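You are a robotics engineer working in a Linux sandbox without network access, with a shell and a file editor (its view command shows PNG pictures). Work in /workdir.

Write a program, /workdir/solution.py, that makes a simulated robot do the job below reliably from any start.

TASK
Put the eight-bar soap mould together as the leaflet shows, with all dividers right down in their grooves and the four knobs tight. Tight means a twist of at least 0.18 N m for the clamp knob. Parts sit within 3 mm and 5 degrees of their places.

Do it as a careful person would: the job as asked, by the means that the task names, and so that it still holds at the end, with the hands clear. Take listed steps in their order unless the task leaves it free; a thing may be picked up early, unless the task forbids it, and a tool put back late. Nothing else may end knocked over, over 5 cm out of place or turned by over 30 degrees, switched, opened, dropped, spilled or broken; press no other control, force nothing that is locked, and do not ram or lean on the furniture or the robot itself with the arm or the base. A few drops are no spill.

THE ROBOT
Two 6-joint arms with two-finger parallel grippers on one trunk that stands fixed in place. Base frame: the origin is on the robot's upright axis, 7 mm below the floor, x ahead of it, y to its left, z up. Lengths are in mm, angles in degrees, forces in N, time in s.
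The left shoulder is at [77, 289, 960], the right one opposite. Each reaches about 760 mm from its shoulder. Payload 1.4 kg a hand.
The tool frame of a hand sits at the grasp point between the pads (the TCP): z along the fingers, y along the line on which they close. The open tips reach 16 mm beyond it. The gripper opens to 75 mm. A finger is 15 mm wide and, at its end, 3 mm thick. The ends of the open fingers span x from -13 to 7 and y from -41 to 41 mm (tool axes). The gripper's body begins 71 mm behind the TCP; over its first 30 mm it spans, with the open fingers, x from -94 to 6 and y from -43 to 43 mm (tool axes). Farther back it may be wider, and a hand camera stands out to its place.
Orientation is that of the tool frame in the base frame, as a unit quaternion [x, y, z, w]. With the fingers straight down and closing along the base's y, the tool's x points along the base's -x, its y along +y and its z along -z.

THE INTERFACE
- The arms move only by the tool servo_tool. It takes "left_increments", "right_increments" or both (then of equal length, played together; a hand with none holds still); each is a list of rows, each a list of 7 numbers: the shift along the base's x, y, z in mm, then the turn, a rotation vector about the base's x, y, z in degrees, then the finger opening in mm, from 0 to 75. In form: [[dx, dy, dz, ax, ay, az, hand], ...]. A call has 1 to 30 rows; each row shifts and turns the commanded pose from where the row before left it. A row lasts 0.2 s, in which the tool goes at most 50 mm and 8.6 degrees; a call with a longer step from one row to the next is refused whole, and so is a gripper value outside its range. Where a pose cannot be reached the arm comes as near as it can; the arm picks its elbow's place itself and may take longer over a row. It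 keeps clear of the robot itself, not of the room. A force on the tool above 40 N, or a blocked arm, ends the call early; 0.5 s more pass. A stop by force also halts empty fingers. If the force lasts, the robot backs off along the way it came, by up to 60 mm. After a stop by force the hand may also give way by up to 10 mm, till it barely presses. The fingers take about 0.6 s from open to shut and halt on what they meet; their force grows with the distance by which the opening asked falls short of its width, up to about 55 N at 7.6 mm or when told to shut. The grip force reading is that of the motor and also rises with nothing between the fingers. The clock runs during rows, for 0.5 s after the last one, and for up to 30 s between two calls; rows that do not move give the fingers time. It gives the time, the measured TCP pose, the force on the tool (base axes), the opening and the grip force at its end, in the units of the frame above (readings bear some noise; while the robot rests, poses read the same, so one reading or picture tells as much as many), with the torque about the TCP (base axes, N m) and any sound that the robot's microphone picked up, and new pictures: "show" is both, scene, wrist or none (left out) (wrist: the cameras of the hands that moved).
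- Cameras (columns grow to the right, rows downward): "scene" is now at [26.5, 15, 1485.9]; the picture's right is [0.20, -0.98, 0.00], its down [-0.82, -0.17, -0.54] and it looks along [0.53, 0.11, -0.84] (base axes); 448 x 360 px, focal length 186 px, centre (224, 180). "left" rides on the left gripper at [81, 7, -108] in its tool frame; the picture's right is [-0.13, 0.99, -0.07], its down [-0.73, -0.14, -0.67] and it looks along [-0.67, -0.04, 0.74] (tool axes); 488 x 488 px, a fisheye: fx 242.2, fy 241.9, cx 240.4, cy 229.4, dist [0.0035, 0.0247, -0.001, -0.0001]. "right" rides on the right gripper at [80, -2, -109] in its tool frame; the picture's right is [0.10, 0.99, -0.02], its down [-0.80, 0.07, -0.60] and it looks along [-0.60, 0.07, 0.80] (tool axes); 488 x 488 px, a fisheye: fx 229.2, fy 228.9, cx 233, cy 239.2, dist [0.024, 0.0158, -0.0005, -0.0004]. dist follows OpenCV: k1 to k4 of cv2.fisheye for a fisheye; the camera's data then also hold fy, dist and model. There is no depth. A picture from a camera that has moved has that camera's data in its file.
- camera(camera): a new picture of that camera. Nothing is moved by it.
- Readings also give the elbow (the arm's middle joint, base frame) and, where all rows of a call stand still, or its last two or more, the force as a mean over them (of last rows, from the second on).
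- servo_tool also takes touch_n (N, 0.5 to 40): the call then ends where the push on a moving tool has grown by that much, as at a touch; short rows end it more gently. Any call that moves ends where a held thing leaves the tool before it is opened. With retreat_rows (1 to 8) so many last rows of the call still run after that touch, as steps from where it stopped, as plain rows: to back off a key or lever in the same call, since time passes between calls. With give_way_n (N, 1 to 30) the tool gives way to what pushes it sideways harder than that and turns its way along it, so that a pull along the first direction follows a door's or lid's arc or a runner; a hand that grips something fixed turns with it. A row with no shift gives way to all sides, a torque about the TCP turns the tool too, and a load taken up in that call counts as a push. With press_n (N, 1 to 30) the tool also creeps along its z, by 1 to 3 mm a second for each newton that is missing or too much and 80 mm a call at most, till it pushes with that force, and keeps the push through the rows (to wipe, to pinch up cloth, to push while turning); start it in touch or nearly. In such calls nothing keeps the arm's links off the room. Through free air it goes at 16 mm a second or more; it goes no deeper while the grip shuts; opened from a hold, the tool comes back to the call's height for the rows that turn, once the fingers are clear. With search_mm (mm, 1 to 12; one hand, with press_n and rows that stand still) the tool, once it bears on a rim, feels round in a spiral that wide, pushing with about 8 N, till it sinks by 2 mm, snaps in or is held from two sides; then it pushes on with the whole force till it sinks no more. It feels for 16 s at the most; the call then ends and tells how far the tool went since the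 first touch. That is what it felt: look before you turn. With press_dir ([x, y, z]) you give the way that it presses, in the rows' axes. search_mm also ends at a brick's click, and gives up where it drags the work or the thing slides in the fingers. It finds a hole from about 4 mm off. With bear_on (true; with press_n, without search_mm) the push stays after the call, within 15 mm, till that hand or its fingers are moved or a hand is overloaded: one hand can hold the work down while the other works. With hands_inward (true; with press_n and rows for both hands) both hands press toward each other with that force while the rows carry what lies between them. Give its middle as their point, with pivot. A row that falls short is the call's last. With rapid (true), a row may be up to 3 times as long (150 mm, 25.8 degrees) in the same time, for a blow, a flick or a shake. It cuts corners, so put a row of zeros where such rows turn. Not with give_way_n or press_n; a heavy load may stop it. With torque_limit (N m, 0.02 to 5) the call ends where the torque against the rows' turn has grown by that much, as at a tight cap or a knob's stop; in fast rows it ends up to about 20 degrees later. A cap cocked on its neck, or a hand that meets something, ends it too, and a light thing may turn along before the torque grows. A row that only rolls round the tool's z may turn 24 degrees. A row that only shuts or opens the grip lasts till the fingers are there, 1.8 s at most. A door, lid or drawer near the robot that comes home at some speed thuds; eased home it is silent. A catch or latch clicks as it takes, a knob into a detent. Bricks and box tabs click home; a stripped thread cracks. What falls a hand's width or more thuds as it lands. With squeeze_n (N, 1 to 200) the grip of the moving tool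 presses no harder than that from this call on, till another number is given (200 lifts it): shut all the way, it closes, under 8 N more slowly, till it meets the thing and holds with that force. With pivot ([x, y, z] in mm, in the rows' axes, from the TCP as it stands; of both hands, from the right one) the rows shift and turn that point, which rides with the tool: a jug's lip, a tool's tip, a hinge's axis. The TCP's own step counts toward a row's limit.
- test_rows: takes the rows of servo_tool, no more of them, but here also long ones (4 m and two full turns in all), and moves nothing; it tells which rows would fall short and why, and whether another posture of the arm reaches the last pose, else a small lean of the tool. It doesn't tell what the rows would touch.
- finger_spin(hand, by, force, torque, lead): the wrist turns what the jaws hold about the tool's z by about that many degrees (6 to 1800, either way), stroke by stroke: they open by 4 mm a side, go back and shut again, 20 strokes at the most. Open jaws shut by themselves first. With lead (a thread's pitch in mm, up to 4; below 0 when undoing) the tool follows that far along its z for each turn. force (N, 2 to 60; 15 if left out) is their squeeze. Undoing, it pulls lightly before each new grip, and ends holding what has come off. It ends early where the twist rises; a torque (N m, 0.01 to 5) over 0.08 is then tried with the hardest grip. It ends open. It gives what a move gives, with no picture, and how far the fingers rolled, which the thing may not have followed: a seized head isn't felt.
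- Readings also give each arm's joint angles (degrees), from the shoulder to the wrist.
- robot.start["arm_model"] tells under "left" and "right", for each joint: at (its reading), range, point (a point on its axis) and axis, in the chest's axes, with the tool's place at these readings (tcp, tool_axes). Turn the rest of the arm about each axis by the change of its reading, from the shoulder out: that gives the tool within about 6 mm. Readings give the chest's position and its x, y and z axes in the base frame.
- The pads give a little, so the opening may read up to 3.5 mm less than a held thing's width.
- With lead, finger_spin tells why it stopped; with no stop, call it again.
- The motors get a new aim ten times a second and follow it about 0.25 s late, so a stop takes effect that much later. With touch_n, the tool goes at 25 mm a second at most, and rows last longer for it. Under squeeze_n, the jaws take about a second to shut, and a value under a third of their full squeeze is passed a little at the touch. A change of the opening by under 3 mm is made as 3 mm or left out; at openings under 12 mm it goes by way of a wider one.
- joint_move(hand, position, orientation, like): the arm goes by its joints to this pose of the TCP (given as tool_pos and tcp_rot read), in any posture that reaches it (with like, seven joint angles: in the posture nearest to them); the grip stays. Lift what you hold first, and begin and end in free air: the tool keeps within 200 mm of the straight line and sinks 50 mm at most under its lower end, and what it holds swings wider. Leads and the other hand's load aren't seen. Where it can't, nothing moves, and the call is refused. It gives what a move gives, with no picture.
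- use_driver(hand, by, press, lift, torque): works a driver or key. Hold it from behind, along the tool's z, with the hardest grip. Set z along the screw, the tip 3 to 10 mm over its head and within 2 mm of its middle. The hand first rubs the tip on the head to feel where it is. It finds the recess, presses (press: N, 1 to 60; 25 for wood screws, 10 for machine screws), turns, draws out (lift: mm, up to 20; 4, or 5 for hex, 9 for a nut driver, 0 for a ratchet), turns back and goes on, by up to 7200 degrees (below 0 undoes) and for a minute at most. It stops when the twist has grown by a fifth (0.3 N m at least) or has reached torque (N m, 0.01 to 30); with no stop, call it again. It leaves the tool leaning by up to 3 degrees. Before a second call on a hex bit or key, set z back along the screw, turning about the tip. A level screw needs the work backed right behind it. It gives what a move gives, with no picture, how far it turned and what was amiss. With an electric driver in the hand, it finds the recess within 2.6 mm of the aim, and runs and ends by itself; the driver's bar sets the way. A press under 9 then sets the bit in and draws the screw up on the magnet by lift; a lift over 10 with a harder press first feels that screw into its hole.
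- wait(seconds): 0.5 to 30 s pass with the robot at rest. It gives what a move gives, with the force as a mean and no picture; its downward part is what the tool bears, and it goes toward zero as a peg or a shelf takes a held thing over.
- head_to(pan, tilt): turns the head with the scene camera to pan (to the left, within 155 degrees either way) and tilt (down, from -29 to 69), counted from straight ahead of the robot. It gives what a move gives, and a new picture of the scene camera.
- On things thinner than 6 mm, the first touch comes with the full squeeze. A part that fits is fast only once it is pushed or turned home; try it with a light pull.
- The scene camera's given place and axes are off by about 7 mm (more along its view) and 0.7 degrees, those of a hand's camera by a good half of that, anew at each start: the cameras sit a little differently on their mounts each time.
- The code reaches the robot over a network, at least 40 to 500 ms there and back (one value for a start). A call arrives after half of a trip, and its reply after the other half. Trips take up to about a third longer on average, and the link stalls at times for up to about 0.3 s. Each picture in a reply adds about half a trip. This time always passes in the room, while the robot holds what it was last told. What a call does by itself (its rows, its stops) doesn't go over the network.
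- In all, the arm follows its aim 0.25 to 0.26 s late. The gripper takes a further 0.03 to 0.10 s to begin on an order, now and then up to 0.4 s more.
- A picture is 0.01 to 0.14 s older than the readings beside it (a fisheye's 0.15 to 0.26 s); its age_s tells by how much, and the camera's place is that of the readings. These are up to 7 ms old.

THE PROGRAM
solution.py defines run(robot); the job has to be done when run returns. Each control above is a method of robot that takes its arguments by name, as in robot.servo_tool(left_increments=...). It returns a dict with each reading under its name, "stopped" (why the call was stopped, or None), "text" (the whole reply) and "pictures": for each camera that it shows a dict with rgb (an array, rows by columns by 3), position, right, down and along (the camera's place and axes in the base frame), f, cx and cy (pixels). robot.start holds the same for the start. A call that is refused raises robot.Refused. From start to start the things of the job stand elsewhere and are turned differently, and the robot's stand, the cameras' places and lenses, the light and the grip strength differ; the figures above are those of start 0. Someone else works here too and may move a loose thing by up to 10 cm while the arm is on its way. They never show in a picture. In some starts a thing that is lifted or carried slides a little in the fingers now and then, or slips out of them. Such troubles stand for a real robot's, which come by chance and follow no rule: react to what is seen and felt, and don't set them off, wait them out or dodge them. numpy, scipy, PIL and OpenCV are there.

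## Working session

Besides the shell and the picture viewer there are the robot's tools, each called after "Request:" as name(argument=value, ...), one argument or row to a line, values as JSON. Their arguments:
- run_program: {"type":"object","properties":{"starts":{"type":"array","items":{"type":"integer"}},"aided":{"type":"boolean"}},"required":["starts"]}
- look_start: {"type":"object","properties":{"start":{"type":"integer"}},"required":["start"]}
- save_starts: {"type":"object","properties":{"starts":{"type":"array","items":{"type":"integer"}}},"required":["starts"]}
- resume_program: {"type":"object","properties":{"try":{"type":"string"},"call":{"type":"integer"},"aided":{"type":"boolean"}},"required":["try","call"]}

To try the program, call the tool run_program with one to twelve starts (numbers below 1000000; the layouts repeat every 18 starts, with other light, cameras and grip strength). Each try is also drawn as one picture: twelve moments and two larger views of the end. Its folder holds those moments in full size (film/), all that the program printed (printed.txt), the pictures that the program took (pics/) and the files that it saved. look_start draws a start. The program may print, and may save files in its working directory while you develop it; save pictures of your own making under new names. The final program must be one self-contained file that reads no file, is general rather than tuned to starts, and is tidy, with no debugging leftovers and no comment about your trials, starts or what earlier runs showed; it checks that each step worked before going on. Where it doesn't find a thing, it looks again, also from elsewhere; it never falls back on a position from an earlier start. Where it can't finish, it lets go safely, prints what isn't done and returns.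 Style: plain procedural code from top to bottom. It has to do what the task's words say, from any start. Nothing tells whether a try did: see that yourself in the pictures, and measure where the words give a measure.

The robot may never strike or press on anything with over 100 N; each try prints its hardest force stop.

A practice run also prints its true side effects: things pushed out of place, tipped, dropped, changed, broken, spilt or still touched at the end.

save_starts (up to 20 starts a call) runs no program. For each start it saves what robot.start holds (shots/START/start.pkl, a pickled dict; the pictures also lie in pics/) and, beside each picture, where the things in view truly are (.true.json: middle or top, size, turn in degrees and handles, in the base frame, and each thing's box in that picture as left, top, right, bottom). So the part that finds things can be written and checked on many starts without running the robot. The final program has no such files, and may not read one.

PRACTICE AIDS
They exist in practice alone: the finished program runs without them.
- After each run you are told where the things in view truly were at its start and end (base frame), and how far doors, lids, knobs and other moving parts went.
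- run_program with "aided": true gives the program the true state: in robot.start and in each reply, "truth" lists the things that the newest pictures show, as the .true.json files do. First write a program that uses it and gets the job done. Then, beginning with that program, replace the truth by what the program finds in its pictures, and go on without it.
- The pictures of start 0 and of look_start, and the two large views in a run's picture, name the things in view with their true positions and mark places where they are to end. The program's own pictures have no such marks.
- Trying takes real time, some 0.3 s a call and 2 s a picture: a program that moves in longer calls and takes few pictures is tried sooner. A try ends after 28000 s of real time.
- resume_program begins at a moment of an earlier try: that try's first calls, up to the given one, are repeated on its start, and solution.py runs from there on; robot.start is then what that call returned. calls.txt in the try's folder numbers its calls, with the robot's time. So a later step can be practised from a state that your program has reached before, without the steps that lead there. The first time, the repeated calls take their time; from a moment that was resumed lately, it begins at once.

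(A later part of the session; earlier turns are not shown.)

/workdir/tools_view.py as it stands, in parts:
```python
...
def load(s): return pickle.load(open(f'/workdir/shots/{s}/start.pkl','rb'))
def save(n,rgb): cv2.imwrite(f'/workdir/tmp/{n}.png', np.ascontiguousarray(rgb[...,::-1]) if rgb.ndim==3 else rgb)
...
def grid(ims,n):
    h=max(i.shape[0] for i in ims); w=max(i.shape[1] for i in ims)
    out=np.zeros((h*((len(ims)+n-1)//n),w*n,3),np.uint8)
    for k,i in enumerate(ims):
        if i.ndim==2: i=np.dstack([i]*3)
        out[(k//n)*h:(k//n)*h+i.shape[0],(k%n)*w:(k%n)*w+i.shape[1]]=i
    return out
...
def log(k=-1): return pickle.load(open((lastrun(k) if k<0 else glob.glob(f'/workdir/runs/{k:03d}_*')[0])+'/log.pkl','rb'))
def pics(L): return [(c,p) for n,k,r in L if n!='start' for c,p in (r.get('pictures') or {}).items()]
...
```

View /workdir/tmp/a.png

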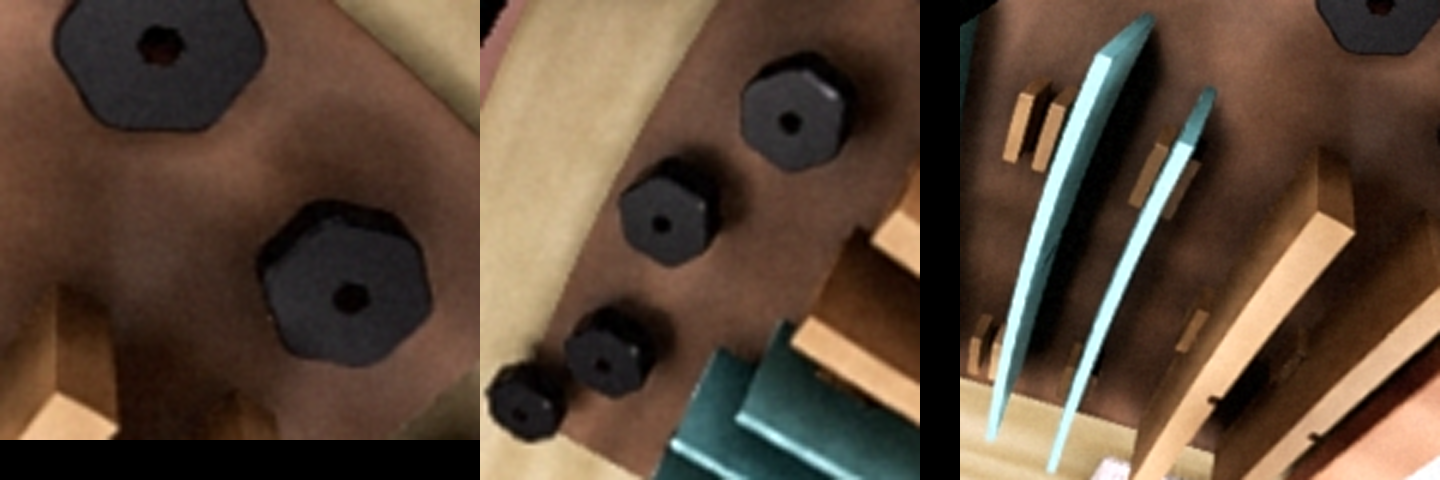

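```bash
cd /workdir && python - <<'E'
from tools_view import *
L=pickle.load(open('runs/008_start6/log.pkl','rb'))
r=L[1][2]
print(r['text'][:1500]); print(L[0][2].keys()); print(L[0][2]['arm_model']['left'])
P=pics(L)
print({k:v for k,v in P[28][1].items() if k!='rgb'})
L=pickle.load(open('runs/009_start17/log.pkl','rb'))
P=pics(L); print([c for c,p in P])
save('a',grid([P[k][1]['rgb'] for k in (1,4,7)],3))
E
```

```text
t: 2.0
left_tool_pos: [289.1, 420.0, 983.6]
left_tcp_rot: [-0.002, 1.0, 0.007, -0.007]
left_force: [0.2, 0.5, 0.4]
left_wrist_torque: [-0.01, -0.03, -0.01]
left_grip_width: 74.9
left_grip_force: 0.1
left_joint angles: [-23.2, 6.0, 0.0, 97.5, 76.8, 91.0, -23.0]
left_elbow: [104.1, 319.0, 1223.0]
right_tool_pos: [294.4, -447.3, 948.3]
right_tcp_rot: [0.004, 1.0, -0.003, -0.004]
right_force: [-3.0, 1.7, -1.2]
right_wrist_torque: [-0.04, 0.04, -0.05]
right_grip_width: 74.9
right_grip_force: 0.2
right_joint angles: [-27.6, 10.0, 0.0, 101.0, 69.3, 90.6, -27.3]
right_elbow: [118.1, -330.9, 1220.0]
right joints allow a turn about the tool's z of: [150.0, -90.0]
chest position: [0.2, 0.1, 960.1]
chest axes: [[1.0, 0.0, 0.0], [0.0, 1.0, 0.0], [0.0, 0.0, 1.0]]
head pan, tilt: [-1.2, 58.6]
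dict_keys(['stopped', 'text', 't', 'left_tool_pos', 'left_tcp_rot', 'left_force', 'left_wrist_torque', 'left_grip_width', 'left_grip_force', 'left_joint angles', 'left_elbow', 'right_tool_pos', 'right_tcp_rot', 'right_force', 'right_wrist_torque', 'right_grip_width', 'right_grip_force', 'right_joint angles', 'right_elbow', 'chest position', 'chest axes', 'head pan, tilt', 'truth', 'pictures', 'arm_model'])
{'at': [-23.2, 6.05, 0.0, 97.52, 76.84, 91.02, -23.0], 'range': [[-148.0, 173.0], [-88.0, 118.0], [0.0, 0.0], [2.0, 175.0], [-88.0, 88.0], [2.0, 178.0], [-118.0, 118.0]], 'point': [[60.0, 300.0, -40.9], [78.4, 307.9, 0.0], [78.4, 307.9, 0.0], [103.9, 318.8, 262.5], [335.8, 418.2, 263.4], [371.6, 433.6, 189.1], [334.8, 418.5, 154.1]], 'axis': [[0.0, 0.0, -1.0], [-0.394, 0.9191, 0.0], [0.0, 0.0, 0.0], [-0.394, 0.9191, 0.0], [-0.394, 0.9191, 0.0], [0.9191, 0.394, -0.007], [0.0134, -0.0135, 0.9998]], 'slides': [False, False, False, False, False, False, False], 'tcp': [289.1, 420.1, 23.7], 'tool_axes': [[-0.9999, -0.0036, 0.0134], [-0.0035, 0.9999, 0.0136], [-0.0134, 0.0135, -0.9998]]}
{'position': array([  24.4,    6.1, 1482.5]), 'right': array([ 0.0872, -0.9962,  0.    ]), 'down': array([-0.8628, -0.0755, -0.4998]), 'along': array([ 0.4979,  0.0436, -0.8661]), 'f': 185.0, 'cx': 224.0, 'cy': 180.0, 'age_s': 0.051}
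['left', 'right', 'right', 'left', 'right', 'left', 'left', 'left', 'left', 'left', 'scene']
```

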